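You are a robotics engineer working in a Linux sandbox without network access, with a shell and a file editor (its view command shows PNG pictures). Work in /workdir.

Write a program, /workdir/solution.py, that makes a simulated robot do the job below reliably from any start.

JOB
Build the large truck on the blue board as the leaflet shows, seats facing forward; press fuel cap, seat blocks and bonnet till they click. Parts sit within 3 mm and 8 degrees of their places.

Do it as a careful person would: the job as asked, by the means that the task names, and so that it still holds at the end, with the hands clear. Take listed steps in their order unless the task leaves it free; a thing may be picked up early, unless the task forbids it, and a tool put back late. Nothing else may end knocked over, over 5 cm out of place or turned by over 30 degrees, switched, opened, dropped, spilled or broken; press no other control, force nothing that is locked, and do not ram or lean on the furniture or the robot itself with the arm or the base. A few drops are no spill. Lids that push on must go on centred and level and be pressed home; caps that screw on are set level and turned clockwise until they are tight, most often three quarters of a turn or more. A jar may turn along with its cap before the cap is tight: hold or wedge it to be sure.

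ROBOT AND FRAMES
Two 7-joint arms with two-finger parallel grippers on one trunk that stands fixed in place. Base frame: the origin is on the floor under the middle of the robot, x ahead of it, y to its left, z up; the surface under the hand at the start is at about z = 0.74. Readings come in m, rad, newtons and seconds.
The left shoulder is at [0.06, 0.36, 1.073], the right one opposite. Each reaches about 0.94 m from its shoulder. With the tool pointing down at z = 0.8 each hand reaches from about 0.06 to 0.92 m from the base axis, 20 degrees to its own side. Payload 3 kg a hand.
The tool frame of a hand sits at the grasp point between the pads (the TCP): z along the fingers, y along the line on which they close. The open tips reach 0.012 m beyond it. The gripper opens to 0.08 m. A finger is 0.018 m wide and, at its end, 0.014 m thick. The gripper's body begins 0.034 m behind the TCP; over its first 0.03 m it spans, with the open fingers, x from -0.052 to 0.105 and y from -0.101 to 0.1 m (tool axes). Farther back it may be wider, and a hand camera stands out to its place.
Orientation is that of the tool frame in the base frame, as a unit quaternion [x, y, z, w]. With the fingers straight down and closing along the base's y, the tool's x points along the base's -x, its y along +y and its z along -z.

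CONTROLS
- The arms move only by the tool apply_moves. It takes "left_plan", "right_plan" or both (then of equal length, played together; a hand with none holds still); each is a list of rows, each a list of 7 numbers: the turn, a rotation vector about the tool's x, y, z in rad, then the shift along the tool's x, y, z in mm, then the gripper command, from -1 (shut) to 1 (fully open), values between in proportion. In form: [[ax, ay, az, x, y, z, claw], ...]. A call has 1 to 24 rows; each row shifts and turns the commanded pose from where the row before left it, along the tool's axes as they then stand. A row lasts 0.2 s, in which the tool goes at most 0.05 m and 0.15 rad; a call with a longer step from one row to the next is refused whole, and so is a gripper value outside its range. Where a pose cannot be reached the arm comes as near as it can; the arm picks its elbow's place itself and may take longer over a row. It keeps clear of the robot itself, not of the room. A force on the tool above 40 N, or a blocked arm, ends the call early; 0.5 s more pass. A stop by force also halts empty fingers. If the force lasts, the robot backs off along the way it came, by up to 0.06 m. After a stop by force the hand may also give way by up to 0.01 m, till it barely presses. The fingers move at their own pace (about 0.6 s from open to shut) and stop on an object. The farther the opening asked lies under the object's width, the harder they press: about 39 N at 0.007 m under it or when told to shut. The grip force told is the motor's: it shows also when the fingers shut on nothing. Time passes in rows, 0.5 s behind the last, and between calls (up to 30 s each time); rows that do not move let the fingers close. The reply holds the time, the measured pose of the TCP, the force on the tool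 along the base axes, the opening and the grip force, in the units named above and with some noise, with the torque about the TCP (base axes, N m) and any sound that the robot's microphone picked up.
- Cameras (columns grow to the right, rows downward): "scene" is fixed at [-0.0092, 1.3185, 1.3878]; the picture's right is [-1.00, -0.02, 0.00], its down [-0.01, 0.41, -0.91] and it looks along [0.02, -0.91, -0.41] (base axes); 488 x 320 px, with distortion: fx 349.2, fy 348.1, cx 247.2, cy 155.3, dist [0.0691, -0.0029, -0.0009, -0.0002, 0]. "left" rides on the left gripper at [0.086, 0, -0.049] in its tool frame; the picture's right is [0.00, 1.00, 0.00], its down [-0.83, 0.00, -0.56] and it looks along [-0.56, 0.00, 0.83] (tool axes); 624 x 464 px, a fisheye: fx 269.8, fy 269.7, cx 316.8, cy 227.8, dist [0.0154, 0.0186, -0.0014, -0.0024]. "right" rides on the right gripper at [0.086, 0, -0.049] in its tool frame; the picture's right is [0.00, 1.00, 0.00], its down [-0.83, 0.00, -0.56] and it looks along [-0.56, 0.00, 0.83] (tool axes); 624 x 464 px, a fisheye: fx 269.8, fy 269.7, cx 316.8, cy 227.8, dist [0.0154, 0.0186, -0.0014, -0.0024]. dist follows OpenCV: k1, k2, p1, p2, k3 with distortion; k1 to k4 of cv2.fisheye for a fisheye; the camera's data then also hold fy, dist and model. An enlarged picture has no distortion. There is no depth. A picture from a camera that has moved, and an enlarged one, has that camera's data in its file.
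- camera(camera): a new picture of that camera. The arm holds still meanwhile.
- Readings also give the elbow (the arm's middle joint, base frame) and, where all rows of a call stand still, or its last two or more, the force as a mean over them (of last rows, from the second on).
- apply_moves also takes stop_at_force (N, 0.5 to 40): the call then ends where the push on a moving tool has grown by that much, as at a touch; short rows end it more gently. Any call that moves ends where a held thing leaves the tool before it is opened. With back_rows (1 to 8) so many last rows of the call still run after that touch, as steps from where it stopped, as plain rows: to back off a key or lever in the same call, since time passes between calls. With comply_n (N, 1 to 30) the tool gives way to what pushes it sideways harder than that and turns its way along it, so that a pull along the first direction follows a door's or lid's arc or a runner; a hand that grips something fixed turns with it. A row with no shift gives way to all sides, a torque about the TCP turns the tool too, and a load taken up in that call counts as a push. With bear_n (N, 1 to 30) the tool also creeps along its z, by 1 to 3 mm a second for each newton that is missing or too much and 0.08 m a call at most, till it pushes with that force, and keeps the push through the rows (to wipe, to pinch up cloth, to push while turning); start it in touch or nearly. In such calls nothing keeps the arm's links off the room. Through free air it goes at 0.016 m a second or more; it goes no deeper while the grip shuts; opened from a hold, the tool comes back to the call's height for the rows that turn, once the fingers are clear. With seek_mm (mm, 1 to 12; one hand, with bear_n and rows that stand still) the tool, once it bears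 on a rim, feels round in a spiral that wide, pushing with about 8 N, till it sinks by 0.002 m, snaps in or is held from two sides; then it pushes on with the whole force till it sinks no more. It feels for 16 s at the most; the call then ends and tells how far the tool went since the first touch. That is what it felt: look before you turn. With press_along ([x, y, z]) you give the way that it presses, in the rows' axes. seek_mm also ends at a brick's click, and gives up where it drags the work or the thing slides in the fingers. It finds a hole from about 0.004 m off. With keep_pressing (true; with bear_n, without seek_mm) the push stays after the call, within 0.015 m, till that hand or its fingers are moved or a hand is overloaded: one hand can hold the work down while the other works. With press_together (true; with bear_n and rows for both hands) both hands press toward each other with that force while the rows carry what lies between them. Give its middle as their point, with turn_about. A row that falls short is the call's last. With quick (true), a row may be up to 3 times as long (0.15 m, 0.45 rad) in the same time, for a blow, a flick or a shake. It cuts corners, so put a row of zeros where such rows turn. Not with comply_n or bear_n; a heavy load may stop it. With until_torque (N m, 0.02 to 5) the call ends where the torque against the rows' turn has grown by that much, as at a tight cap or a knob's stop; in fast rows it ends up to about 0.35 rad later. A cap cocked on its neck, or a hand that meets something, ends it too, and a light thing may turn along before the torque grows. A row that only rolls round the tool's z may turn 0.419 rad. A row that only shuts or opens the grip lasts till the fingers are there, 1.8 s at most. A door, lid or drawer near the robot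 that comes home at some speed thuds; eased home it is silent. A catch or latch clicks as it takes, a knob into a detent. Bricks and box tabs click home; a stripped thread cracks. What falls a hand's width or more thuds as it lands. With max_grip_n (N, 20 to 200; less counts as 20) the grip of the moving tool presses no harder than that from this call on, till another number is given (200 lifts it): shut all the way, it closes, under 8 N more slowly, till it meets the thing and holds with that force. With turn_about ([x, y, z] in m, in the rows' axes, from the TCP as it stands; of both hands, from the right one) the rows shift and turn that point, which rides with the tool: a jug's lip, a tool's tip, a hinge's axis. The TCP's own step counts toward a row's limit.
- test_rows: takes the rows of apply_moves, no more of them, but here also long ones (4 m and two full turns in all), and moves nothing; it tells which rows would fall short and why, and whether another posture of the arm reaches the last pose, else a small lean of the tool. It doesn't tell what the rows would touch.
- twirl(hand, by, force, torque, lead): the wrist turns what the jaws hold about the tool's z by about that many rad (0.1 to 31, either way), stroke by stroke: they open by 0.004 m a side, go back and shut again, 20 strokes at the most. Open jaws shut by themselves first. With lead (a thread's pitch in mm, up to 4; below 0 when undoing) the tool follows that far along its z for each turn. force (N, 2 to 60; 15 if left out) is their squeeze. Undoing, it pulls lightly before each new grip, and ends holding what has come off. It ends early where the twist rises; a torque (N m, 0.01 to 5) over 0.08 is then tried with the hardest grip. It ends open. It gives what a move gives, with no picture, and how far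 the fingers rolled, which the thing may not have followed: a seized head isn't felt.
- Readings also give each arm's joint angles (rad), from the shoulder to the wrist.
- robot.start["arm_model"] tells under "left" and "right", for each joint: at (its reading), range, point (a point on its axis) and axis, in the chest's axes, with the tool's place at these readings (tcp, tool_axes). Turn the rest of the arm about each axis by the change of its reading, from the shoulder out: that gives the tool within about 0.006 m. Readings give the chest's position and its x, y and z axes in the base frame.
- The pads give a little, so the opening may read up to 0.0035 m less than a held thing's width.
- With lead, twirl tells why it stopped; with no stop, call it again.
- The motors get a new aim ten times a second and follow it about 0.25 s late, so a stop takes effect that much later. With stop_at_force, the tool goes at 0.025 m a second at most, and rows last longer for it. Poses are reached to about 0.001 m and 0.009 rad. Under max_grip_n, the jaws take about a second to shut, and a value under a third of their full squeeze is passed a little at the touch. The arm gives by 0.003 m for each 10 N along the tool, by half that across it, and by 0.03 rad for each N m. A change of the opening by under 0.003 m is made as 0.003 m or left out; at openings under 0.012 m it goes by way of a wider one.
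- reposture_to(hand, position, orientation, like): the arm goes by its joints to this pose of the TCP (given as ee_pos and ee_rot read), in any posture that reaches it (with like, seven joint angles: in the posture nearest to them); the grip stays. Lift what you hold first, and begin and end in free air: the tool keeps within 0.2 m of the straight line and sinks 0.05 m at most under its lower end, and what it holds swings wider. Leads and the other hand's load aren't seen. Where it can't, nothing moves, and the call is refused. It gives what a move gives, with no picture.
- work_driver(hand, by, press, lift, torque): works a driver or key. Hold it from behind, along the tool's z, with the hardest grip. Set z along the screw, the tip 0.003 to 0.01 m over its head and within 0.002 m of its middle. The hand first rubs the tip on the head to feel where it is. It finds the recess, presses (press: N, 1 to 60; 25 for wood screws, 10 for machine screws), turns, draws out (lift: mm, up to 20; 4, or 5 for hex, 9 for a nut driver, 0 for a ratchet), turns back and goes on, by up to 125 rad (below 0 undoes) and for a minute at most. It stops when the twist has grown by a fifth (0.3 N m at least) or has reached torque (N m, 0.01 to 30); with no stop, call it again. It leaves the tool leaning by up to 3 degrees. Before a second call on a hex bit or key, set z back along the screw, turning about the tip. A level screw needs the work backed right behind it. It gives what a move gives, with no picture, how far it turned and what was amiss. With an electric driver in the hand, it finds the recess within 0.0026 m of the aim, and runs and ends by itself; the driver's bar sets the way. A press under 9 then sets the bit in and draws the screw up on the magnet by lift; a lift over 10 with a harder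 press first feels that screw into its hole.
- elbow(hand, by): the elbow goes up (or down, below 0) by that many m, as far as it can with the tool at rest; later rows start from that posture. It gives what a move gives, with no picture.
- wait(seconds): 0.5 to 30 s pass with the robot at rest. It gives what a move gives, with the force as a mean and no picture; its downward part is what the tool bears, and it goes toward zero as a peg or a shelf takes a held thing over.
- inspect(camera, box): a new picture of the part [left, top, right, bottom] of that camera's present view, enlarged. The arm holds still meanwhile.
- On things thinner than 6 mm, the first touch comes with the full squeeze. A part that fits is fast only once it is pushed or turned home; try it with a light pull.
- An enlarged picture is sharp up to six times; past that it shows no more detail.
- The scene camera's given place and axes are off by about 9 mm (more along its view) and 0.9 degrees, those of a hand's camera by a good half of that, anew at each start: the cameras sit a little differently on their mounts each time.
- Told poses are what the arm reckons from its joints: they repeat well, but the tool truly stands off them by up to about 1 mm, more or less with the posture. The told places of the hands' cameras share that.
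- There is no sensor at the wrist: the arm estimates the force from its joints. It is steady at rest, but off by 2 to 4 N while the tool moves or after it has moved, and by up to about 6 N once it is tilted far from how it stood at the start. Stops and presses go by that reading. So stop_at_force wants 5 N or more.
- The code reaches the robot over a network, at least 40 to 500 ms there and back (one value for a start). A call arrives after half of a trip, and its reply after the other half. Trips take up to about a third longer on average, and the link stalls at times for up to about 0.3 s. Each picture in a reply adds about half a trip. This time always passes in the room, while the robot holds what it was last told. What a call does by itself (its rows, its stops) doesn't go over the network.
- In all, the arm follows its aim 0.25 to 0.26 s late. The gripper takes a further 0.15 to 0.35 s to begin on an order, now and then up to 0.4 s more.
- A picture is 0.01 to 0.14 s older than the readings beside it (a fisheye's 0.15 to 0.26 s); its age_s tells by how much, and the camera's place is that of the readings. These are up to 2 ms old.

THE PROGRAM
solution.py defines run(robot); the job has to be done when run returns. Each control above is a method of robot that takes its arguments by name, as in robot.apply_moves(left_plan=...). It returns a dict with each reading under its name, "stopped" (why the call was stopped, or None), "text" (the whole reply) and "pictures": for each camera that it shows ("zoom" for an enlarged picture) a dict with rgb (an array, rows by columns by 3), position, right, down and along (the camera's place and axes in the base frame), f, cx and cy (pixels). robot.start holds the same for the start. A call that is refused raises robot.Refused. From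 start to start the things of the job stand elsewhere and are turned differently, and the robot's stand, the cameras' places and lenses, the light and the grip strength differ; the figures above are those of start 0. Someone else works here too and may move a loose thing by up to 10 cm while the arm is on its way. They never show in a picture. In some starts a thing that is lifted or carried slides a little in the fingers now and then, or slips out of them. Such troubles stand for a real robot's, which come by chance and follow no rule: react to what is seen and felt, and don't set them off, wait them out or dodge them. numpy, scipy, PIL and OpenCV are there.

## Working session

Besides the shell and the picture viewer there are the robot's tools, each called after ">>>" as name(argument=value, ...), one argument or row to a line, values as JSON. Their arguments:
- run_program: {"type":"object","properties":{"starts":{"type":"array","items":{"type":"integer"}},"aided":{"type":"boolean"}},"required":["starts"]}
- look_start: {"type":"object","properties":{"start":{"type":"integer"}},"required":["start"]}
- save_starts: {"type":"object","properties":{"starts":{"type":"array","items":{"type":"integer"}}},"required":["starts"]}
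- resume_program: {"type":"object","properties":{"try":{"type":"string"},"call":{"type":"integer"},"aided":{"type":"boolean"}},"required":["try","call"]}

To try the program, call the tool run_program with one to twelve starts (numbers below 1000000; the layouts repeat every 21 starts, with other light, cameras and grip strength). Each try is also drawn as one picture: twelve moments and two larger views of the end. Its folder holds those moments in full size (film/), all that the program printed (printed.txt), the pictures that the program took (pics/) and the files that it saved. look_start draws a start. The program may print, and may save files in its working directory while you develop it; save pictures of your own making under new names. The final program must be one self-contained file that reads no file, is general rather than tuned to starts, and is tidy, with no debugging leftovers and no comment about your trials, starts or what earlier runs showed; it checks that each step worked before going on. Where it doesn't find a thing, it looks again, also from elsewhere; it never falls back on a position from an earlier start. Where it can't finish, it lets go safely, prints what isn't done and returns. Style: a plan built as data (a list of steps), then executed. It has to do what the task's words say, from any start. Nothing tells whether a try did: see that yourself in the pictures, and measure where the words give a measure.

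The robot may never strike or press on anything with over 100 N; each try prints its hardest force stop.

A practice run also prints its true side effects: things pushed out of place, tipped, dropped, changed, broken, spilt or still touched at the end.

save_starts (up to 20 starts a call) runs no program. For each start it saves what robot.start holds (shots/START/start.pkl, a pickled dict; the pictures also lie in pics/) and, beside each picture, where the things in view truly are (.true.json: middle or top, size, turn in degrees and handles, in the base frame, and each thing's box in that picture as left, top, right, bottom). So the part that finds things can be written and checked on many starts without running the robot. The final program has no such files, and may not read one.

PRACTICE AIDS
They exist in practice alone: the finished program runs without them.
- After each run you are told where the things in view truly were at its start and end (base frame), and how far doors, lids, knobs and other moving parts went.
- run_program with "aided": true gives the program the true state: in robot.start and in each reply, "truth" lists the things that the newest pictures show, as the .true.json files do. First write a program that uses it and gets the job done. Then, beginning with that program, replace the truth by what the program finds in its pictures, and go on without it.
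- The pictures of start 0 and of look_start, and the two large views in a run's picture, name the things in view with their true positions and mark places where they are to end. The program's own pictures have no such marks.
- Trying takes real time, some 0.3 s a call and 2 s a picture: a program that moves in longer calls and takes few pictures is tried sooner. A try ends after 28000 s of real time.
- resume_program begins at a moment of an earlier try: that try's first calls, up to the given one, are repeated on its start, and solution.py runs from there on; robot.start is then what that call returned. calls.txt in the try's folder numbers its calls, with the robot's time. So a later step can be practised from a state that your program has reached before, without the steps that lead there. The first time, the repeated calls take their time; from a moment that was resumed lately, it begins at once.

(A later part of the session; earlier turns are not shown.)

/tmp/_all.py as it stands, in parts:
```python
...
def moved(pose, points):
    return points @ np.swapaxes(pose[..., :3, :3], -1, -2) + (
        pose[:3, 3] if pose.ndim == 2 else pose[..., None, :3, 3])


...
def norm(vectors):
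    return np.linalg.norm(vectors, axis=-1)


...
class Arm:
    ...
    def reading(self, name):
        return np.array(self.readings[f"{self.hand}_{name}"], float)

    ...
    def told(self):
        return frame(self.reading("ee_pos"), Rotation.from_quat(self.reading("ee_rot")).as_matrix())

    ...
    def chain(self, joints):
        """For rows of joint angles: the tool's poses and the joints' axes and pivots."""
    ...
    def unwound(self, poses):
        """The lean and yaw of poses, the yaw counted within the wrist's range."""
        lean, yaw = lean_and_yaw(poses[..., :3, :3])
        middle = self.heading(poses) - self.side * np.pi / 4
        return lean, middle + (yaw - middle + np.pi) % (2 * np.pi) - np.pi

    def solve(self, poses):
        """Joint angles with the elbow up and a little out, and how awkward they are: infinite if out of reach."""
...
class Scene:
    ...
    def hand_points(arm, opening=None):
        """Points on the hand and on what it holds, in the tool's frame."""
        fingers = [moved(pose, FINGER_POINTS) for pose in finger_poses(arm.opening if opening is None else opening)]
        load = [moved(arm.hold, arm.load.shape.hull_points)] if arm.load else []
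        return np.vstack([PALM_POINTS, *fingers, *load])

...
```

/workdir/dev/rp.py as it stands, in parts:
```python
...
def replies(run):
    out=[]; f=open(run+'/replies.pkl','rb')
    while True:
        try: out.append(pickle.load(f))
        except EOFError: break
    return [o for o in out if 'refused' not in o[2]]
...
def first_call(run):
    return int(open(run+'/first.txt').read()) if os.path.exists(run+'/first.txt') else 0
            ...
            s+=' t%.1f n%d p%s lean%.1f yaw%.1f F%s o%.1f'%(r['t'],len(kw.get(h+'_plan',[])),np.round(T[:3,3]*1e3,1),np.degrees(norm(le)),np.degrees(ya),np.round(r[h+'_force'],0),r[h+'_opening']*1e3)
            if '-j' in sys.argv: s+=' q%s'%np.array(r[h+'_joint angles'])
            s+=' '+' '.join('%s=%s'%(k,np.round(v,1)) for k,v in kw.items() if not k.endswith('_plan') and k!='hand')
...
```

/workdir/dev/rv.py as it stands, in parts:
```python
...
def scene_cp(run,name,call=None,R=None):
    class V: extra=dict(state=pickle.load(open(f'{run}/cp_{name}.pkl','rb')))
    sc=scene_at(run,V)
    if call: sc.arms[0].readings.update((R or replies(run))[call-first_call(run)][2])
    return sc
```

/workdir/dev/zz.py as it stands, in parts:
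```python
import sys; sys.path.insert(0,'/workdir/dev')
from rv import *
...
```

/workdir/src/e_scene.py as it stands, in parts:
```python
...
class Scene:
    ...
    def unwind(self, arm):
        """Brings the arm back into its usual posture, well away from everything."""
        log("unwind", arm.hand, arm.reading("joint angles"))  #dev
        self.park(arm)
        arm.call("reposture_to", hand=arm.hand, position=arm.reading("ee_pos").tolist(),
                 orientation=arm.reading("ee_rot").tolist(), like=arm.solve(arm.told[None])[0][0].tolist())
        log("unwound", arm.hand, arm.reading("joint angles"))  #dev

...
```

```bash
cd /workdir; cat src/h_grasps.py
```

```text
# ---------------------------------------------------------------- choosing a grasp

ROUND_KINDS = ("fuel cap", "spare tyre", "roof")
APPROACH_GAP, RELEASE_GAP, NARROWEST = 7 * MM, 4 * MM, 14 * MM
STANDOFF, MOST_LEAN = 35 * MM, np.radians(70)
TOOL_AXES = [np.array([(-side, 0, 0), (0, 0, 1), (0, side, 0)]) for side in SIDES]


def pinches(shape, view):
    """Grasps that come in along the y of a frame and close along its z, as (point, width, cost)."""
    under, top, first = shape.raster(inverse(view))
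    middle = round(moved(inverse(view), shape.centre)[0] / MM) - first[0]
    for x in range(middle % 4, len(top), 4):
        strip, pad = slice(max(0, x - 10), x + 11), slice(max(0, x - 8), x + 9)
        start = np.isfinite(top[strip]).any(0).argmax()
        for tip in start + np.array([4, 6, 8, 10, 13, 16, 20, 25]):
            low, high = under[strip, :tip + 1].min(), top[strip, :tip + 1].max()
            touch = np.argwhere((under[pad, :tip] < low + 0.35 * MM) & (top[pad, :tip] > high - 0.35 * MM))
            touch = touch[touch[:, 1] > tip - 21] + [pad.start, 0]
            if len(touch) >= 12 and high - low < FULL_OPENING - APPROACH_GAP:
                contact = moved(view, np.r_[(touch.mean(0) + first) * MM, (low + high) / 2])
                cost = (4 / norm(touch.std(0))) ** 2 + ((touch[:, 0].mean() - x) / 6) ** 2 + (5 / (tip - touch[:, 1].min())) ** 2
                cost += (norm((contact - shape.centre)[:2]) / (16 * MM)) ** 2
                yield np.r_[(first + [x, tip]) * MM - [0, TIP], (low + high) / 2], high - low, cost


@functools.lru_cache(None)
def grasps(kind):
    """The tool's poses on a part that give a firm hold; for each the width held, a cost and the number of its rotation."""
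    shape, found = SHAPES[kind], []
    axes = [at(yaw=yaw, roll=90) for yaw in range(0, 180, 15 if kind in ROUND_KINDS else 90)] + [at()]
    for number, view in enumerate(axis @ spin for axis in axes for spin in SPINS):
        for point, width, cost in pinches(shape, view):
            for flip, rotation in enumerate(TOOL_AXES):
                pose = view @ frame(point, rotation)
                if cost < 6 and PALM.distance(moved(inverse(pose), shape.hull_points)).min() > 5 * MM:
                    found.append((pose, width, cost, 2 * number + flip))
    return [np.array(column) for column in zip(*found)]


def gape_for(width):
    """The opening with which the fingers come in; it is wider for a thin panel, which may lean."""
    return np.where(width < THIN, 20 * MM, np.maximum(NARROWEST, width + APPROACH_GAP))


def stance_costs(relief, poses, openings):
    """How much the tool leans and how tight it is for the hand to come and go; infinite where it cannot."""
    lean = np.arccos(np.clip(-poses[:, 2, 2], -1, 1))
    costs = np.where(lean < MOST_LEAN, (lean / 0.8) ** 2, np.inf)
    for chunk in np.array_split(np.flatnonzero(np.isfinite(costs)), 1 + len(poses) // 1000):
        fingers = np.hstack([moved(finger, FINGER_POINTS) for finger in finger_poses(np.maximum(openings[chunk], NARROWEST))])
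        finger_room = np.min([relief.room(moved(backed(poses[chunk], way), fingers)) for way in (0, 0.012, 0.024)], 0)
        palm_room = np.min([relief.room(moved(backed(poses[chunk], way), PALM_POINTS)) for way in (0, STANDOFF)], 0)
        costs[chunk] += np.interp(finger_room, [1, 2, 4, 8], [2.0, 0.8, 0.2, 0], left=np.inf)
        costs[chunk] += np.interp(palm_room, [4, 8, 20], [2.5, 0.8, 0], left=np.inf)
    return costs


def reach_costs(scene, relief, arm, poses):
    """How awkward it is for an arm to work at poses and to draw back from them."""
    joints, awkward = arm.solve(np.vstack([poses, shifted(backed(poses, STANDOFF), 0.04 * UP)]))
    awkward[~scene.arm_is_clear(arm, joints, relief)] = np.inf
    return awkward.reshape(2, -1).max(0) + 4 * np.maximum(0, -arm.side * poses[:, 1, 3])


def cheapest(costs, count, groups=None, each=1):
    """The numbers of the lowest finite costs, best first, with only so many from each group."""
    order = np.argsort(costs)[:np.isfinite(costs).sum()]
    if groups is not None:
        by_group = np.argsort(groups[order], kind="stable")
        members = groups[order][by_group]
        order = order[np.sort(by_group[np.arange(len(order)) - np.searchsorted(members, members) < each])]
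    return order[:count]


@dataclass
class Grip:
    """An arm's hold on a part: the tool's pose in the part's frame, the width held and what a skew adds to it."""
    arm: Arm
    grasp: np.ndarray
    width: float
    extra: float = 0.0

    @property
    def gape(self):
        return float(gape_for(self.width)) + self.extra


@dataclass
class Move:
    """A way to take a part to a target pose: in one grip, or in two with a pose where it changes hands."""
    part: Part
    target: np.ndarray
    cost: float
    grips: list
    meeting: np.ndarray = None


def direct_moves(scene, relief, part, pick_costs, targets):
    poses, widths, _, rotations = grasps(part.kind)
    usable = np.flatnonzero(np.isfinite(pick_costs))
    target, grasp = np.repeat(np.arange(len(targets)), len(usable)), np.tile(usable, len(targets))
    costs = pick_costs[grasp] + stance_costs(relief, targets[target] @ poses[grasp], widths[grasp] + RELEASE_GAP)
    order = cheapest(costs, 300, 1000 * target + rotations[grasp])
    for arm in scene.arms if len(order) else ():
        total = costs[order] + sum(reach_costs(scene, relief, arm, ends @ poses[grasp[order]])
                                   for ends in (part.pose, targets[target[order]]))
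        best = order[total.argmin()]
        yield Move(part, targets[target[best]], total.min(), [Grip(arm, poses[grasp[best]], widths[grasp[best]])])


def share_part(grip, poses, widths):
    """Which of some grasps leave room for a hand that has the part already, as one comes and the other goes."""
    fits = poses[:, :3, 2] @ grip.grasp[:3, 2] < 0.55
    fingers = np.hstack([moved(finger, FINGER_POINTS[::3]) for finger in finger_poses(widths + APPROACH_GAP / 2)])
    palms = np.broadcast_to(PALM_POINTS[::2], (len(poses), *PALM_POINTS[::2].shape))
    for going, coming in ((0, 0), (0, 0.02), (0.02, 0), (0, 0.05), (0.05, 0)):
        for points, margin in ((fingers, 3 * MM), (palms, 8 * MM)):
            for shape, pose in hand_bodies(backed(grip.grasp, going), grip.width + APPROACH_GAP / 2)[::-1]:
                fits[fits] = shape.distance(moved(inverse(pose) @ backed(poses[fits], coming), points[fits])).min(1) > margin
    return fits


def meeting_pose(scene, relief, part, grips):
    """The best pose in the air for a part to change hands at, and its cost."""
    first, second = (grip.grasp[:3, 2] for grip in sorted(grips, key=lambda grip: grip.arm.side))
    level = Rotation.align_vectors([(0, 1, 0), -UP], [unit(first - second), unit(first + second + 1e-6)], [100, 1])[0]
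    rotations = np.array([at(yaw=yaw, pitch=pitch)[:3, :3] for yaw in (-40, -20, 0, 20, 40)
                          for pitch in range(-90, 91, 30)]) @ level.as_matrix()
    centres = moved(scene.site, np.array([(x, y, z) for x, y in ((0, -110), (230, -30), (-200, -30), (0, 60)) for z in (150, 200)]) * MM)
    meetings = frame(centres[:, None] - rotations @ part.shape.centre, rotations).reshape(-1, 4, 4)
    costs = 8 * (meetings[:, 2, 3] - scene.site[2, 3]) + 2 * (relief.height(meetings[:, :3, 3]) > scene.site[2, 3] + 0.025)
    links = []
    for grip in grips:
        poses = meetings @ grip.grasp
        costs += np.where(relief.room(moved(poses, PALM_POINTS[::3])) < 20, np.inf, (1 + poses[:, 2, 2]) ** 2)
        joints, awkward = grip.arm.solve(poses)
        costs += np.where(scene.arm_is_clear(grip.arm, joints, relief), awkward, np.inf)
        links.append(grip.arm.links(joints))
    costs[norm(links[0][:, :, None] - links[1][:, None]).min((1, 2)) < 2 * LINK_RADIUS + 0.05] = np.inf
    return meetings[costs.argmin()], costs.min()


def passing_moves(scene, relief, part, offers, target):
    """Moves that begin with one of some (cost, grip) offers of one arm and end in the other hand."""
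    poses, widths, costs, rotations = grasps(part.kind)
    costs = costs + stance_costs(relief, target @ poses, widths + RELEASE_GAP)
    places, pairs = cheapest(costs, 200, rotations, 8), {}
    if not offers or not len(places):
        return
    taker = offers[0][1].arm.other
    costs = costs[places] + reach_costs(scene, relief, taker, target @ poses[places])
    for cost, grip in offers:
        fits = cost + costs < sorted([np.inf] * 6 + [total for total, _ in pairs.values()])[5]
        fits[fits] = share_part(grip, poses[places[fits]], widths[places[fits]])
        for k in cheapest(np.where(fits, costs, np.inf), 3, rotations[places]):
            turns = grip.grasp[:3, :3].tobytes(), rotations[places[k]]
            if cost + costs[k] < pairs.get(turns, [np.inf])[0]:
                pairs[turns] = cost + costs[k], [grip, Grip(taker, poses[places[k]], widths[places[k]])]
    for total, grips in sorted(pairs.values(), key=lambda pair: pair[0])[:6]:
        meeting, cost = meeting_pose(scene, relief, part, grips)
        yield Move(part, target, total + cost, grips, meeting)


def best_of(moves):
    return min((move for move in moves if np.isfinite(move.cost)), key=lambda move: move.cost, default=None)


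def best_move(scene, part, targets):
    """The best way to take a lying part to any of the target poses; None if there is none."""
    poses, widths, costs, rotations = grasps(part.kind)
    relief = scene.relief(part)
    costs = costs + stance_costs(relief, part.pose @ poses, gape_for(widths))
    moves, picks = list(direct_moves(scene, relief, part, costs, targets)), cheapest(costs, 150, rotations, 8)
    if len(picks) and all(move.cost > 10 for move in moves):
        for arm in scene.arms:
            totals = costs[picks] + reach_costs(scene, relief, arm, part.pose @ poses[picks])
            offers = [(totals[k], Grip(arm, poses[picks[k]], widths[picks[k]])) for k in cheapest(totals, len(picks))]
            moves += passing_moves(scene, relief, part, offers, targets[0])
    return best_of(moves)


def onward_move(scene, arm, targets):
    """The best way to go on with a part as it is held now; each failure speaks more for a new grip."""
    grip, relief = Grip(arm, inverse(arm.hold), arm.width), scene.relief()
    costs = stance_costs(relief, targets @ grip.grasp, np.full(len(targets), arm.width + RELEASE_GAP))
    costs += reach_costs(scene, relief, arm, targets @ grip.grasp) + 3 * arm.load.failures
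    return best_of([Move(arm.load, targets[costs.argmin()], costs.min(), [grip]),
                    *passing_moves(scene, relief, arm.load, [(3, grip)], targets[0])])


def any_grip(scene, part, ignored=None):
    """The best grip for just lifting a part, with the fingers askew if there is no other room; None if there is none."""
    poses, widths, costs, rotations = grasps(part.kind)
    steep = cheapest(np.where((part.pose @ poses)[:, 2, 2] < -0.65, costs, np.inf), 1200, rotations, 60)
    reliefs, choices = (scene.relief(part, ignored), scene.relief(ignored)), [(np.inf, None)]
    for yaw, roll in sorted(itertools.product((0, -12, 12, -25, 25), (0, -8, 8, -16, 16)), key=norm):
        skew, penalty, relief = at(yaw=yaw, roll=roll), norm((yaw, roll)) / 5, reliefs[bool(yaw or roll)]
        if penalty < min(cost for cost, _ in choices):
            extras = np.tan(np.radians([abs(yaw), abs(roll)])) @ [21 * MM, 26 * MM] + widths[steep] * (1 / skew[1, 1] - 1)
            openings, tools = gape_for(widths[steep]) + extras, part.pose @ poses[steep] @ skew
            totals = np.where(openings < FULL_OPENING, penalty + costs[steep] + stance_costs(relief, tools, openings), np.inf)
            best = cheapest(totals, 40, rotations[steep])
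            for arm in scene.arms if len(best) else ():
                reached = totals[best] + reach_costs(scene, relief, arm, tools[best])
                k = best[reached.argmin()]
                choices.append((reached.min(), Grip(arm, poses[steep[k]] @ skew, widths[steep[k]], extras[k])))
    return min(choices, key=lambda choice: choice[0])[1]


def free_place(scene, arm):
    """A pose on the board, as far from everything as can be, to lay down what a hand holds; None if there is none."""
    relief, shape, floor = scene.relief(), arm.load.shape, scene.site[2, 3]
    spots = moved(scene.site, np.array([(x, y, 0) for x in range(-400, 401, 10) for y in range(-170, 101, 10)]) * MM)
    low, tall = (cv2.distanceTransform((relief.heights < floor + level).astype(np.uint8), cv2.DIST_L2, 3).ravel()[relief.cells(spots)]
                 for level in (3 * MM, 50 * MM))
    spare = low - shape.radius / MM
    costs = np.where(spare > 0, 0.1 * np.maximum(0, 25 - spare) + 0.04 * np.maximum(0, 125 - tall), np.inf)
    best = cheapest(costs, 30, (spots[:, :2] // 0.04 @ [100, 1]).astype(int))
    if not len(best):
        return None
    spins = np.array(SPINS[::2])[:, :3, :3]
    rotations = np.vstack([spins @ arm.load_pose[:3, :3], spins @ DOWN @ arm.hold[:3, :3]])
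    centres = spots[best, None] - ((shape.corners - shape.centre) @ rotations[:, 2].T).min(0)[:, None] * UP
    places = frame(centres - rotations @ shape.centre, rotations).reshape(-1, 4, 4)
    tools = shifted(places, 2 * MM * UP) @ inverse(arm.hold)
    costs = (costs[best, None] + np.repeat([0, 4], len(spins))).ravel() + reach_costs(scene, relief, arm, tools)
    costs += stance_costs(relief, tools, np.full(len(tools), arm.opening + 2 * APPROACH_GAP))
    return places[costs.argmin()] if np.isfinite(costs.min()) else None
```

```bash
cd /workdir; sed -n '/STEP 9/,$p' runs/023_start4/log.txt | grep -v "look" | cut -c1-190 | head -36; echo; sed -n '/STEP 8/,$p' runs/023_start3/log.txt | grep -v "look" | cut -c1-190 | head -40
```

```text
[397 1041s] === STEP 9 seat
[401 1049s] refit seat 0.48 [  0.25   0.68   0.23 -13.48   4.64  -1.56]
[404 1057s] refit seat 0.44 [-0.01 -0.47 -0.72 14.96  0.06  1.18]
[404 1057s]   joint 0.45 [-0.05 -0.39 -0.36  3.66  1.16 -1.1 ] [-205.5   -24.17   14.95  173.73  -89.71 -162.14]
[404 1057s] aside seat left 8.82 8.4 [ 21.   8.   4.  90.  12. -98.]
[409 1072s] refit seat 0.36 [-0.91  0.18 -0.4   8.55  1.89 -0.56]
[409 1072s]   joint 0.41 [-0.06  0.08  0.21 -5.4  -3.1  -0.33] [-205.58  -24.22   15.15 -166.18  -89.39  177.75]
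[410 1075s]   reply left [-1.1  0.5  0.6] ['left hand out of reach, approached as far as the arm can: row 7 (row 7: joint 3, 7 at its end (1 is at the shoulder); short by 0.0']
[411 1077s] Trouble the left hand did not get hold of the seat 
[414 1081s] refit seat 0.37 [-1.12  0.09 -0.9  15.25 -0.09  0.23]
[416 1087s] refit seat 0.43 [ 0.71 -0.45  0.27  1.11  1.91  3.22]
[416 1087s]   joint 0.4 [ 0.67 -0.36  0.49 -0.85 -0.17  1.78] [-205.31  -24.68   14.74  -34.79  -89.72   46.47]
[416 1087s] aside seat left 8.82 8.4 [ 19.   4.   4.  90.  12. -98.]
[421 1100s] refit seat 0.37 [-0.51  0.34 -0.3  -3.88  6.25  1.71]
[421 1100s]   joint 0.37 [-0.03  0.14  0.16 -5.32  2.87 -0.07] [-205.45  -24.71   14.9   176.77  -89.93 -165.09]
[422 1103s]   reply left [-0.1 -0.9  1.7] ['left hand out of reach, approached as far as the arm can: row 6 (row 6: joint 3, 7 at its end (1 is at the shoulder); short by 0.0']
[423 1104s] Trouble the left hand did not get hold of the seat 
[426 1109s] refit seat 0.35 [-0.67  0.24 -0.67  5.9  -1.43 -2.26]
[428 1115s] refit seat 0.44 [ 1.06 -0.32  0.52  3.21  1.44  2.58]
[428 1115s]   joint 0.38 [ 0.85 -0.43  0.58 -0.8  -0.76  0.  ] [-205.26  -24.52   14.81  -29.16  -89.75   40.71]
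[428 1115s] aside seat left 8.82 8.4 [ 19.   4.   4.  90.  12. -98.]
[433 1129s] refit seat 0.38 [-0.56  0.39 -0.24 -2.32  4.77  4.45]
[433 1129s]   joint 0.34 [ 0.01  0.16  0.25 -7.79  2.17  1.64] [-205.42  -24.51   15.06  179.37  -89.77 -167.72]
[434 1132s]   reply left [-1.2 -0.6 -0.2] ['left hand out of reach, approached as far as the arm can: row 6 (row 6: joint 3, 7 at its end (1 is at the shoulder); short by 0.0']
[435 1134s] Trouble the left hand did not get hold of the seat 
[438 1139s] refit seat 0.36 [-0.9   0.22 -0.8   8.57 -1.08 -2.16]
[440 1145s] refit seat 0.44 [ 0.83 -0.27  0.45  4.43 -0.12  4.34]
[440 1145s]   joint 0.4 [ 0.68 -0.36  0.49 -0.23 -0.52  2.17] [-205.28  -24.74   14.75  -19.51  -89.74   31.16]
[440 1145s] aside seat left 8.82 8.4 [ 19.   4.   4.  90.  12. -98.]
[445 1160s] refit seat 0.38 [-0.47  0.33 -0.28 -3.    5.01  1.87]
[445 1160s]   joint 0.37 [-0.01  0.13  0.17 -5.51  2.45  0.05] [-205.41  -24.74   14.91  141.91  -89.92 -130.27]
[446 1163s]   reply left [ 0.  -0.3  0.7] ['left hand out of reach, approached as far as the arm can: row 7 (row 7: joint 3, 7 at its end (1 is at the shoulder); short by 0.0']
[447 1165s] Trouble the left hand did not get hold of the seat 
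[450 1169s] refit seat 0.35 [-0.6   0.26 -0.63  5.83 -2.8  -1.22]
[452 1176s] refit seat 0.43 [ 0.27 -0.69  0.12  1.41 -0.37  2.94]
[452 1176s]   joint 0.39 [ 0.49 -0.42  0.48 -0.56 -0.73  4.62] [-205.25  -24.85   14.77  -32.2   -89.72   44.05]

[367 782s] === STEP 8 seat
[369 786s] refit seat 0.65 [-0.07 -0.05 -0.44  3.43  4.15 -2.92]
[372 793s] refit seat 0.57 [ 0.36  0.04  0.04 -1.31 -6.22  1.27]
[372 793s]   joint 0.61 [ 0.32  0.1   0.15  0.67 -4.87  0.6 ] [-184.32   77.7    15.1   -28.93  -89.74  -68.83]
[372 793s] move 6.57 [('right', 9, array([ 17.,   4.,   4., -90.,   0.,  90.])), ('left', 32, array([ -12.,    0.,   31., -180.,    0., -180.]))]
[373 797s] unwind right [-0.07  0.66  0.71  2.41 -0.99 -0.33 -3.25]
[374 802s]   reply right [-0.9 -0.6  0.9] ['right hand out of reach, approached as far as the arm can: row 7 (row 7: joint 5, 6 at its end (1 is at the shoulder); short by 0.']
[375 802s]   reply right [-0.4  1.1 -1.3] ['right hand out of reach, approached as far as the arm can: row 1 (row 1: joint 5, 6 at its end (1 is at the shoulder); short by 0.']
[375 802s] Trouble the right hand cannot get out of the way 
[377 809s] refit seat 0.6 [  0.08  -0.08   0.1  -12.2   -6.1    1.35]
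[379 814s] refit seat 0.57 [-0.03 -0.2  -0.02  6.82 -1.44 -2.79]
[379 814s]   joint 0.57 [-0.05 -0.18 -0.16  5.02  1.6  -2.6 ] [-93.03 114.4   14.88 -33.16 -89.77  56.36]
[379 814s] move 5.63 [('right', 9, array([ 17.,  -0.,   4.,  90.,   0., -90.])), ('left', 32, array([ -12.,    0.,   31., -180.,    0., -180.]))]
[380 818s] unwind right [-1.01  0.37  1.2   2.35 -2.86 -0.57 -2.02]
[381 821s]   reply right [-0.9 -0.2 -1.2] ['right hand out of reach, approached as far as the arm can: row 1 (row 1: joint 5, 6 at its end (1 is at the shoulder); short by 0.']
[382 822s]   reply right [-0.8 -0.5 -3.4] ['right hand out of reach, approached as far as the arm can: row 1 (row 1: joint 5, 6 at its end (1 is at the shoulder); short by 0.']
[382 822s] Trouble the right hand cannot get out of the way 
[384 826s] refit seat 0.64 [-0.35 -0.07 -0.19  0.12  6.2  -2.13]
[386 831s] refit seat 0.57 [ -0.16   0.06  -0.36  -9.3  -13.63   3.14]
[386 831s]   joint 0.6 [-0.09 -0.04 -0.14 -3.37 -6.6   4.24] [-184.21   77.26   14.77  -74.73  -89.85  -22.91]
[386 831s] move 6.57 [('right', 9, array([ 17.,   4.,   4., -90.,   0.,  90.])), ('left', 32, array([ -12.,    0.,   31., -180.,    0., -180.]))]
[387 834s] unwind right [-1.06  0.35  1.22  2.37 -2.86 -0.57 -2.06]
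[388 836s]   reply right [ 0.2 -2.7 -0.2] ['right hand out of reach, approached as far as the arm can: row 1 (row 1: joint 5, 6 at its end (1 is at the shoulder); short by 0.']
[389 837s]   reply right [-0.2  1.2 -1.2] ['right hand out of reach, approached as far as the arm can: row 1 (row 1: joint 5, 6 at its end (1 is at the shoulder); short by 0.']
[389 837s] Trouble the right hand cannot get out of the way 
[391 841s] refit seat 0.63 [-0.61  0.58 -0.42  3.05  6.54  5.88]
[393 845s] refit seat 0.57 [ 0.32 -0.83 -0.19  0.59 -6.4  -8.15]
[393 845s]   joint 0.55 [  0.47  -0.68   0.51  -2.    -9.77 -10.24] [-92.93 114.26  14.97 -51.11 -89.6   74.06]
[393 845s] move 5.63 [('right', 9, array([ 17.,  -0.,   4.,  90.,   0., -90.])), ('left', 32, array([ -12.,    0.,   31., -180.,    0., -180.]))]
[394 848s] unwind right [-1.11  0.34  1.25  2.38 -2.86 -0.57 -2.1 ]
[395 850s]   reply right [0.6 0.4 0.8] ['right hand out of reach, approached as far as the arm can: row 1 (row 1: joint 5, 6 at its end (1 is at the shoulder); short by 0.']
[396 851s]   reply right [-0.6  0.6 -0.7] ['right hand out of reach, approached as far as the arm can: row 1 (row 1: joint 5, 6 at its end (1 is at the shoulder); short by 0.']
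[396 851s] Trouble the right hand cannot get out of the way 
[398 855s] refit seat 0.6 [ 0.03 -0.09 -0.33  2.63  1.72  5.33]
[400 861s] refit seat 0.5 [-0.14  0.32 -0.21  1.55  1.53 -1.99]
[400 861s]   joint 0.54 [ 0.07  0.21  0.18  0.11  0.43 -1.05] [-93.04 114.36  14.81 -24.54 -89.55  47.73]
[400 861s] aside seat left 8.82 0.0 [ 17.  -0.   4.  90.   0. -90.]
[403 867s] refit seat 0.55 [-0.24 -0.12 -0.22 -2.74  0.6  -1.6 ]
[403 867s]   joint 0.54 [-0.01 -0.03  0.01 -1.84 -0.26  0.08] [-93.01 114.35  14.82 -33.54 -89.63  56.74]
[405 872s] closed 8.3 8.82 [ 0.25 -0.    0.25 -0.   -1.44 -0.  ] 21.0
```

```bash
cd /workdir; export OMP_NUM_THREADS=1; cat > /tmp/j.py <<'E'
import sys; sys.path.insert(0,'/workdir/dev')
from rv import *
run='runs/'+sys.argv[1]; hand=sys.argv[2]; R=replies(run); f=first_call(run); sc=scene_cp(run,'s1'); arm=sc.arms[hand=='right']
if '-l' in sys.argv: print(np.round(arm.limits.T,2))
for c in range(int(sys.argv[3]),int(sys.argv[4])+1):
    name,a,r=R[c-f]
    if name=='inspect' or not isinstance(r,dict) or not (hand+'_plan' in a or a.get('hand')==hand): continue
    arm.readings.update(r); j=arm.reading('joint angles'); mine,aw=arm.solve(arm.told[None]); lean,yaw=arm.unwound(arm.told)
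    print(c,name[:5],len(a.get(hand+'_plan',[])),np.round(arm.told[:3,3],2),'lean',np.degrees(lean[:2]).round(),'yaw',np.degrees(yaw).round(),np.round(j,2),'mine',np.round(mine[0],1),round(aw[0],1),'R' if 'out of reach' in r['text'] else '')
E
python3 /tmp/j.py 023_start4 left 395 423 -l; echo; python3 /tmp/j.py 023_start3 right 360 382 -l; python3 dev/rp.py runs/023_start4 410 410 -t | cut -c1-700
```

```text
[[-2.86 -1.73 -2.86  0.1  -2.86 -0.58 -3.65]
 [ 2.86  1.73  2.86  3.04  2.86  3.12  2.08]]
397 apply 1 [0.49 0.07 0.87] lean [-1. -0.] yaw -89.0 [-0.33  0.41  0.89  2.3  -0.54  0.64 -0.59] mine [ 0.   0.3  0.5  2.3 -0.3  0.6 -0.8] 0.0 
398 apply 9 [0.44 0.32 0.89] lean [-35.  -0.] yaw -90.0 [-1.84  0.71  1.53  2.77 -0.26  0.53 -1.58] mine [-0.6 -0.1  0.6  2.7  1.   0.8 -2.4] 0.4 
399 elbow 0 [0.44 0.32 0.89] lean [-35.  -0.] yaw -90.0 [-2.    0.19  1.9   2.73  0.73  0.67 -2.29] mine [-0.6 -0.1  0.6  2.7  1.   0.8 -2.4] 0.4 
400 apply 4 [0.44 0.32 0.86] lean [-35.   1.] yaw -90.0 [-1.86 -0.18  1.79  2.67  1.12  0.9  -2.58] mine [-0.6  0.   0.6  2.7  1.   0.7 -2.5] 0.4 
402 apply 17 [0.49 0.27 0.87] lean [ 0. -0.] yaw 0.0 [-1.39 -0.78  1.72  2.52  1.12  0.87 -0.54] mine [-0.4  0.1  0.5  2.6 -0.1  0.5  0.3] 0.1 
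403 elbow 0 [0.49 0.27 0.87] lean [ 0. -0.] yaw 0.0 [-1.74 -0.2   2.01  2.6   0.37  0.48 -0.04] mine [-0.4  0.1  0.5  2.6 -0.1  0.5  0.3] 0.1 
405 apply 1 [0.49 0.27 0.87] lean [ 0. -0.] yaw 0.0 [-1.73 -0.2   2.01  2.6   0.38  0.48 -0.05] mine [-0.4  0.1  0.5  2.6 -0.1  0.5  0.3] 0.1 
406 apply 24 [0.45 0.28 0.84] lean [-9.  0.] yaw -181.0 [-2.22 -0.09  2.46  2.72  0.59  0.37 -3.46] mine [-0.4  0.1  0.6  2.7  0.3  0.3 -3.3] 1.0 
407 apply 1 [0.45 0.28 0.84] lean [-8.  0.] yaw -180.0 [-2.22 -0.09  2.46  2.72  0.59  0.37 -3.46] mine [-0.4  0.1  0.6  2.7  0.3  0.3 -3.3] 1.0 
408 apply 4 [0.45 0.28 0.82] lean [-8.  0.] yaw -180.0 [-2.26 -0.2   2.54  2.68  0.82  0.35 -3.64] mine [-0.4  0.2  0.6  2.7  0.2  0.2 -3.2] 1.0 
410 apply 8 [0.45 0.28 0.79] lean [-8.  0.] yaw -180.0 [-2.56 -0.26  2.86  2.66  0.84  0.28 -3.65] mine [-0.4  0.3  0.5  2.7  0.   0.2 -3. ] 0.8 R
411 apply 4 [0.45 0.28 0.83] lean [-8.  0.] yaw -180.0 [-2.4  -0.14  2.65  2.71  0.64  0.34 -3.49] mine [-0.4  0.1  0.6  2.7  0.2  0.3 -3.2] 1.0 
412 apply 1 [0.45 0.28 0.83] lean [-8.  0.] yaw -180.0 [-2.38 -0.12  2.63  2.72  0.6   0.35 -3.46] mine [-0.4  0.1  0.6  2.7  0.3  0.3 -3.2] 1.0 
413 apply 10 [0.47 0.27 0.86] lean [17. 30.] yaw -210.0 [-2.17 -0.4   2.44  2.24  0.1   1.19 -3.5 ] mine [-0.3  0.4  0.5  2.2 -0.3  1.2 -3.2] 0.0 
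415 apply 19 [0.44 0.3  0.88] lean [-30.  18.] yaw -120.0 [-2.23 -0.12  2.2   2.52  0.7   1.05 -2.66] mine [-0.6  0.1  0.6  2.5  0.6  1.  -2.6] 0.0 
417 apply 1 [0.44 0.3  0.88] lean [-30.  18.] yaw -120.0 [-2.23 -0.12  2.2   2.52  0.7   1.05 -2.66] mine [-0.6  0.1  0.6  2.5  0.6  1.  -2.6] 0.0 
418 apply 13 [0.44 0.28 0.84] lean [-8. -0.] yaw -180.0 [-2.14 -0.09  2.4   2.74  0.61  0.35 -3.46] mine [-0.3  0.1  0.6  2.8  0.3  0.3 -3.3] 1.2 
419 apply 4 [0.44 0.28 0.82] lean [-8. -0.] yaw -180.0 [-2.18 -0.19  2.48  2.71  0.8   0.34 -3.61] mine [-0.4  0.2  0.5  2.8  0.2  0.2 -3.2] 1.2 
420 apply 1 [0.44 0.28 0.81] lean [-7. -0.] yaw -180.0 [-2.19 -0.21  2.5   2.7   0.85  0.34 -3.64] mine [-0.4  0.2  0.5  2.8  0.2  0.2 -3.2] 1.2 
422 apply 8 [0.44 0.28 0.79] lean [-8.  0.] yaw -180.0 [-2.56 -0.25  2.86  2.67  0.84  0.28 -3.66] mine [-0.4  0.3  0.5  2.7  0.1  0.2 -3.1] 0.9 R
423 apply 4 [0.44 0.28 0.83] lean [-8.  0.] yaw -180.0 [-2.39 -0.12  2.64  2.72  0.63  0.34 -3.49] mine [-0.4  0.1  0.6  2.8  0.3  0.3 -3.3] 1.1 

[[-2.86 -1.73 -2.86  0.1  -2.86 -0.58 -3.65]
 [ 2.86  1.73  2.86  3.04  2.86  3.12  2.08]]
361 apply 12 [0.38 0.11 0.83] lean [44. -1.] yaw 270.0 [ 0.13  0.75  0.56  2.34 -0.84 -0.4  -3.35] mine [ 0.1  0.7  0.6  2.3 -0.9 -0.4 -3.3] 2.1 
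362 apply 1 [0.38 0.11 0.83] lean [44. -1.] yaw 270.0 [ 0.13  0.75  0.56  2.34 -0.84 -0.4  -3.35] mine [ 0.1  0.7  0.6  2.3 -0.9 -0.4 -3.3] 2.1 
363 apply 4 [0.38 0.1  0.84] lean [45. -1.] yaw -90.0 [ 0.08  0.72  0.59  2.37 -0.88 -0.39 -3.33] mine [-0.2  0.9  1.1  2.4  0.5 -0.3  1.5] 0.7 
364 apply 3 [0.38 0.08 0.85] lean [44. -1.] yaw -90.0 [-0.01  0.68  0.64  2.41 -0.95 -0.37 -3.29] mine [-0.3  0.9  1.2  2.4  0.8 -0.3  1.3] 0.8 
367 apply 2 [0.38 0.09 0.87] lean [44. -1.] yaw -90.0 [-0.07  0.66  0.71  2.41 -0.99 -0.33 -3.25] mine [0.3 0.4 0.6 2.3 1.9 0.3 0.6] 0.8 
373 apply 1 [0.38 0.09 0.87] lean [45. -1.] yaw -90.0 [-0.07  0.66  0.71  2.41 -0.99 -0.33 -3.25] mine [0.3 0.4 0.6 2.3 1.9 0.3 0.6] 0.8 
374 apply 20 [ 0.4  -0.19  0.94] lean [29. -1.] yaw -69.0 [-0.98  0.37  1.18  2.35 -2.86 -0.57 -2.  ] mine [-0.2 -0.4  0.6  2.8  1.1  0.8  0.7] 0.9 R
375 apply 13 [ 0.4  -0.2   0.94] lean [29. -1.] yaw -69.0 [-1.01  0.37  1.2   2.35 -2.86 -0.57 -2.02] mine [-0.2 -0.4  0.6  2.8  1.1  0.8  0.7] 1.0 R
380 apply 1 [ 0.4  -0.2   0.94] lean [29. -1.] yaw -69.0 [-1.01  0.37  1.2   2.35 -2.86 -0.57 -2.02] mine [-0.2 -0.4  0.6  2.8  1.1  0.8  0.7] 1.0 
381 apply 13 [ 0.39 -0.2   0.94] lean [29. -1.] yaw -68.0 [-1.03  0.37  1.21  2.36 -2.86 -0.57 -2.05] mine [-0.2 -0.4  0.6  2.8  1.1  0.8  0.7] 1.0 R
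382 apply 13 [ 0.39 -0.21  0.94] lean [28. -2.] yaw -68.0 [-1.06  0.35  1.22  2.37 -2.86 -0.57 -2.06] mine [-0.2 -0.4  0.6  2.8  1.1  0.8  0.7] 1.1 R
410 apply_m l t1074.8 n8 p[447.6 277.9 792.5] lean7.9 yaw179.7 F[-1.  0.  1.] o23.8 stop_at_force=10 left hand out of reach, approached as far as the arm can:row 7 (row 7: joint 3, 7 at its end (1 is at the shoulder); short by 0.007 m and 0.017 rad)  left joints allow a turn about the tool's z of:[0.0, -5.934]
   left hand out of reach, approached as far as the arm can: row 7 (row 7: joint 3, 7 at its end (1 is at the shoulder); short by 0.007 m and 0.017 rad) | left joints allow a turn about the tool's z of: [0.0, -5.934]
```

```bash
cd /workdir; export OMP_NUM_THREADS=1; cat > /tmp/j2.py <<'E'
import sys; sys.path.insert(0,'/workdir/dev')
from rv import *
for run in ['023_start0','023_start2','023_start3','023_start4','019_start1']:
    run='runs/'+run; R=replies(run); f=first_call(run); sc=scene_cp(run,'s1'); n=0; out=[]; reach=0; el=0; tt=0
    for i,(name,a,r) in enumerate(R):
        if not isinstance(r,dict): print('  refused',i+f,name,str(r)[:100]); continue
        if name=='reposture_to': print('  repo',i+f,round(r['t']-tt,1),[l for l in r['text'].splitlines() if not l.startswith(('left_','right_','chest','t:'))][:1], np.abs(np.array(a['like'])-r[a['hand']+'_joint angles']).max().round(2))
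        tt=r['t']; el+=name=='elbow'; reach+='out of reach' in r['text']
        for arm in sc.arms:
            if len(a.get(arm.hand+'_plan',[]))>=8 and 'stop_at_force' not in a:
                arm.readings.update(r); j=arm.reading('joint angles'); mine=arm.solve(arm.told[None])[0][0]; n+=1
                if np.abs(j-mine).max()>0.7:
                    way=np.linspace(j,mine,20); P=arm.chain(way)[0]; pts=moved(P,sc.hand_points(arm,0.03))
                    out.append((np.abs(j-mine).max(),(pts[...,2].min(1)-pts[0,:,2].min()).min(),norm(P[:,:3,3]-P[0,:3,3]).max(),j[1]*np.sign(j[2])<0 and abs(j[2])>1.5))
    out=np.array(out); print(run,'travels',n,'astray',len(out),'mirror',int(out[:,3].sum()),'reach',reach,'elbow',el,'sink pct',np.percentile(out[:,1],[0,10,50]).round(3),'dev pct',np.percentile(out[:,2],[50,90,100]).round(2))
E
python3 /tmp/j2.py
```

```text
Traceback (most recent call last):
  File "/tmp/j2.py", line 8, in <module>
    tt=r['t']; el+=name=='elbow'; reach+='out of reach' in r['text']
       ~^^^^^
KeyError: 't'
```

```bash
cd /workdir; export OMP_NUM_THREADS=1; sed -i "s/tt=r\['t'\]/tt=r.get('t',tt)/; s/in r\['text'\]$/in r.get('text','')/" /tmp/j2.py; python3 /tmp/j2.py 2>&1 | cut -c1-220
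```

```text
  repo 47 5.9 [] 0.06
  repo 717 4.9 [] 0.09
runs/023_start0 travels 137 astray 83 mirror 8 reach 0 elbow 9 sink pct [-0.18 -0.09 -0.01] dev pct [0.03 0.11 0.49]
  repo 145 5.4 ['head pan, tilt: [0.227, 1.028]'] 0.09
runs/023_start2 travels 150 astray 59 mirror 7 reach 4 elbow 6 sink pct [-0.13 -0.05 -0.  ] dev pct [0.01 0.09 0.25]
  repo 48 5.4 [] 0.06
runs/023_start3 travels 101 astray 53 mirror 11 reach 20 elbow 5 sink pct [-0.16 -0.06 -0.01] dev pct [0.1  0.14 0.41]
  repo 379 4.2 [] 0.07
runs/023_start4 travels 111 astray 74 mirror 30 reach 10 elbow 6 sink pct [-0.16 -0.07 -0.  ] dev pct [0.03 0.14 0.16]
  repo 73 3.8 [] 0.04
  repo 568 3.2 [] 0.07
runs/019_start1 travels 134 astray 66 mirror 17 reach 5 elbow 11 sink pct [-0.17 -0.08 -0.  ] dev pct [0.04 0.19 0.55]
```

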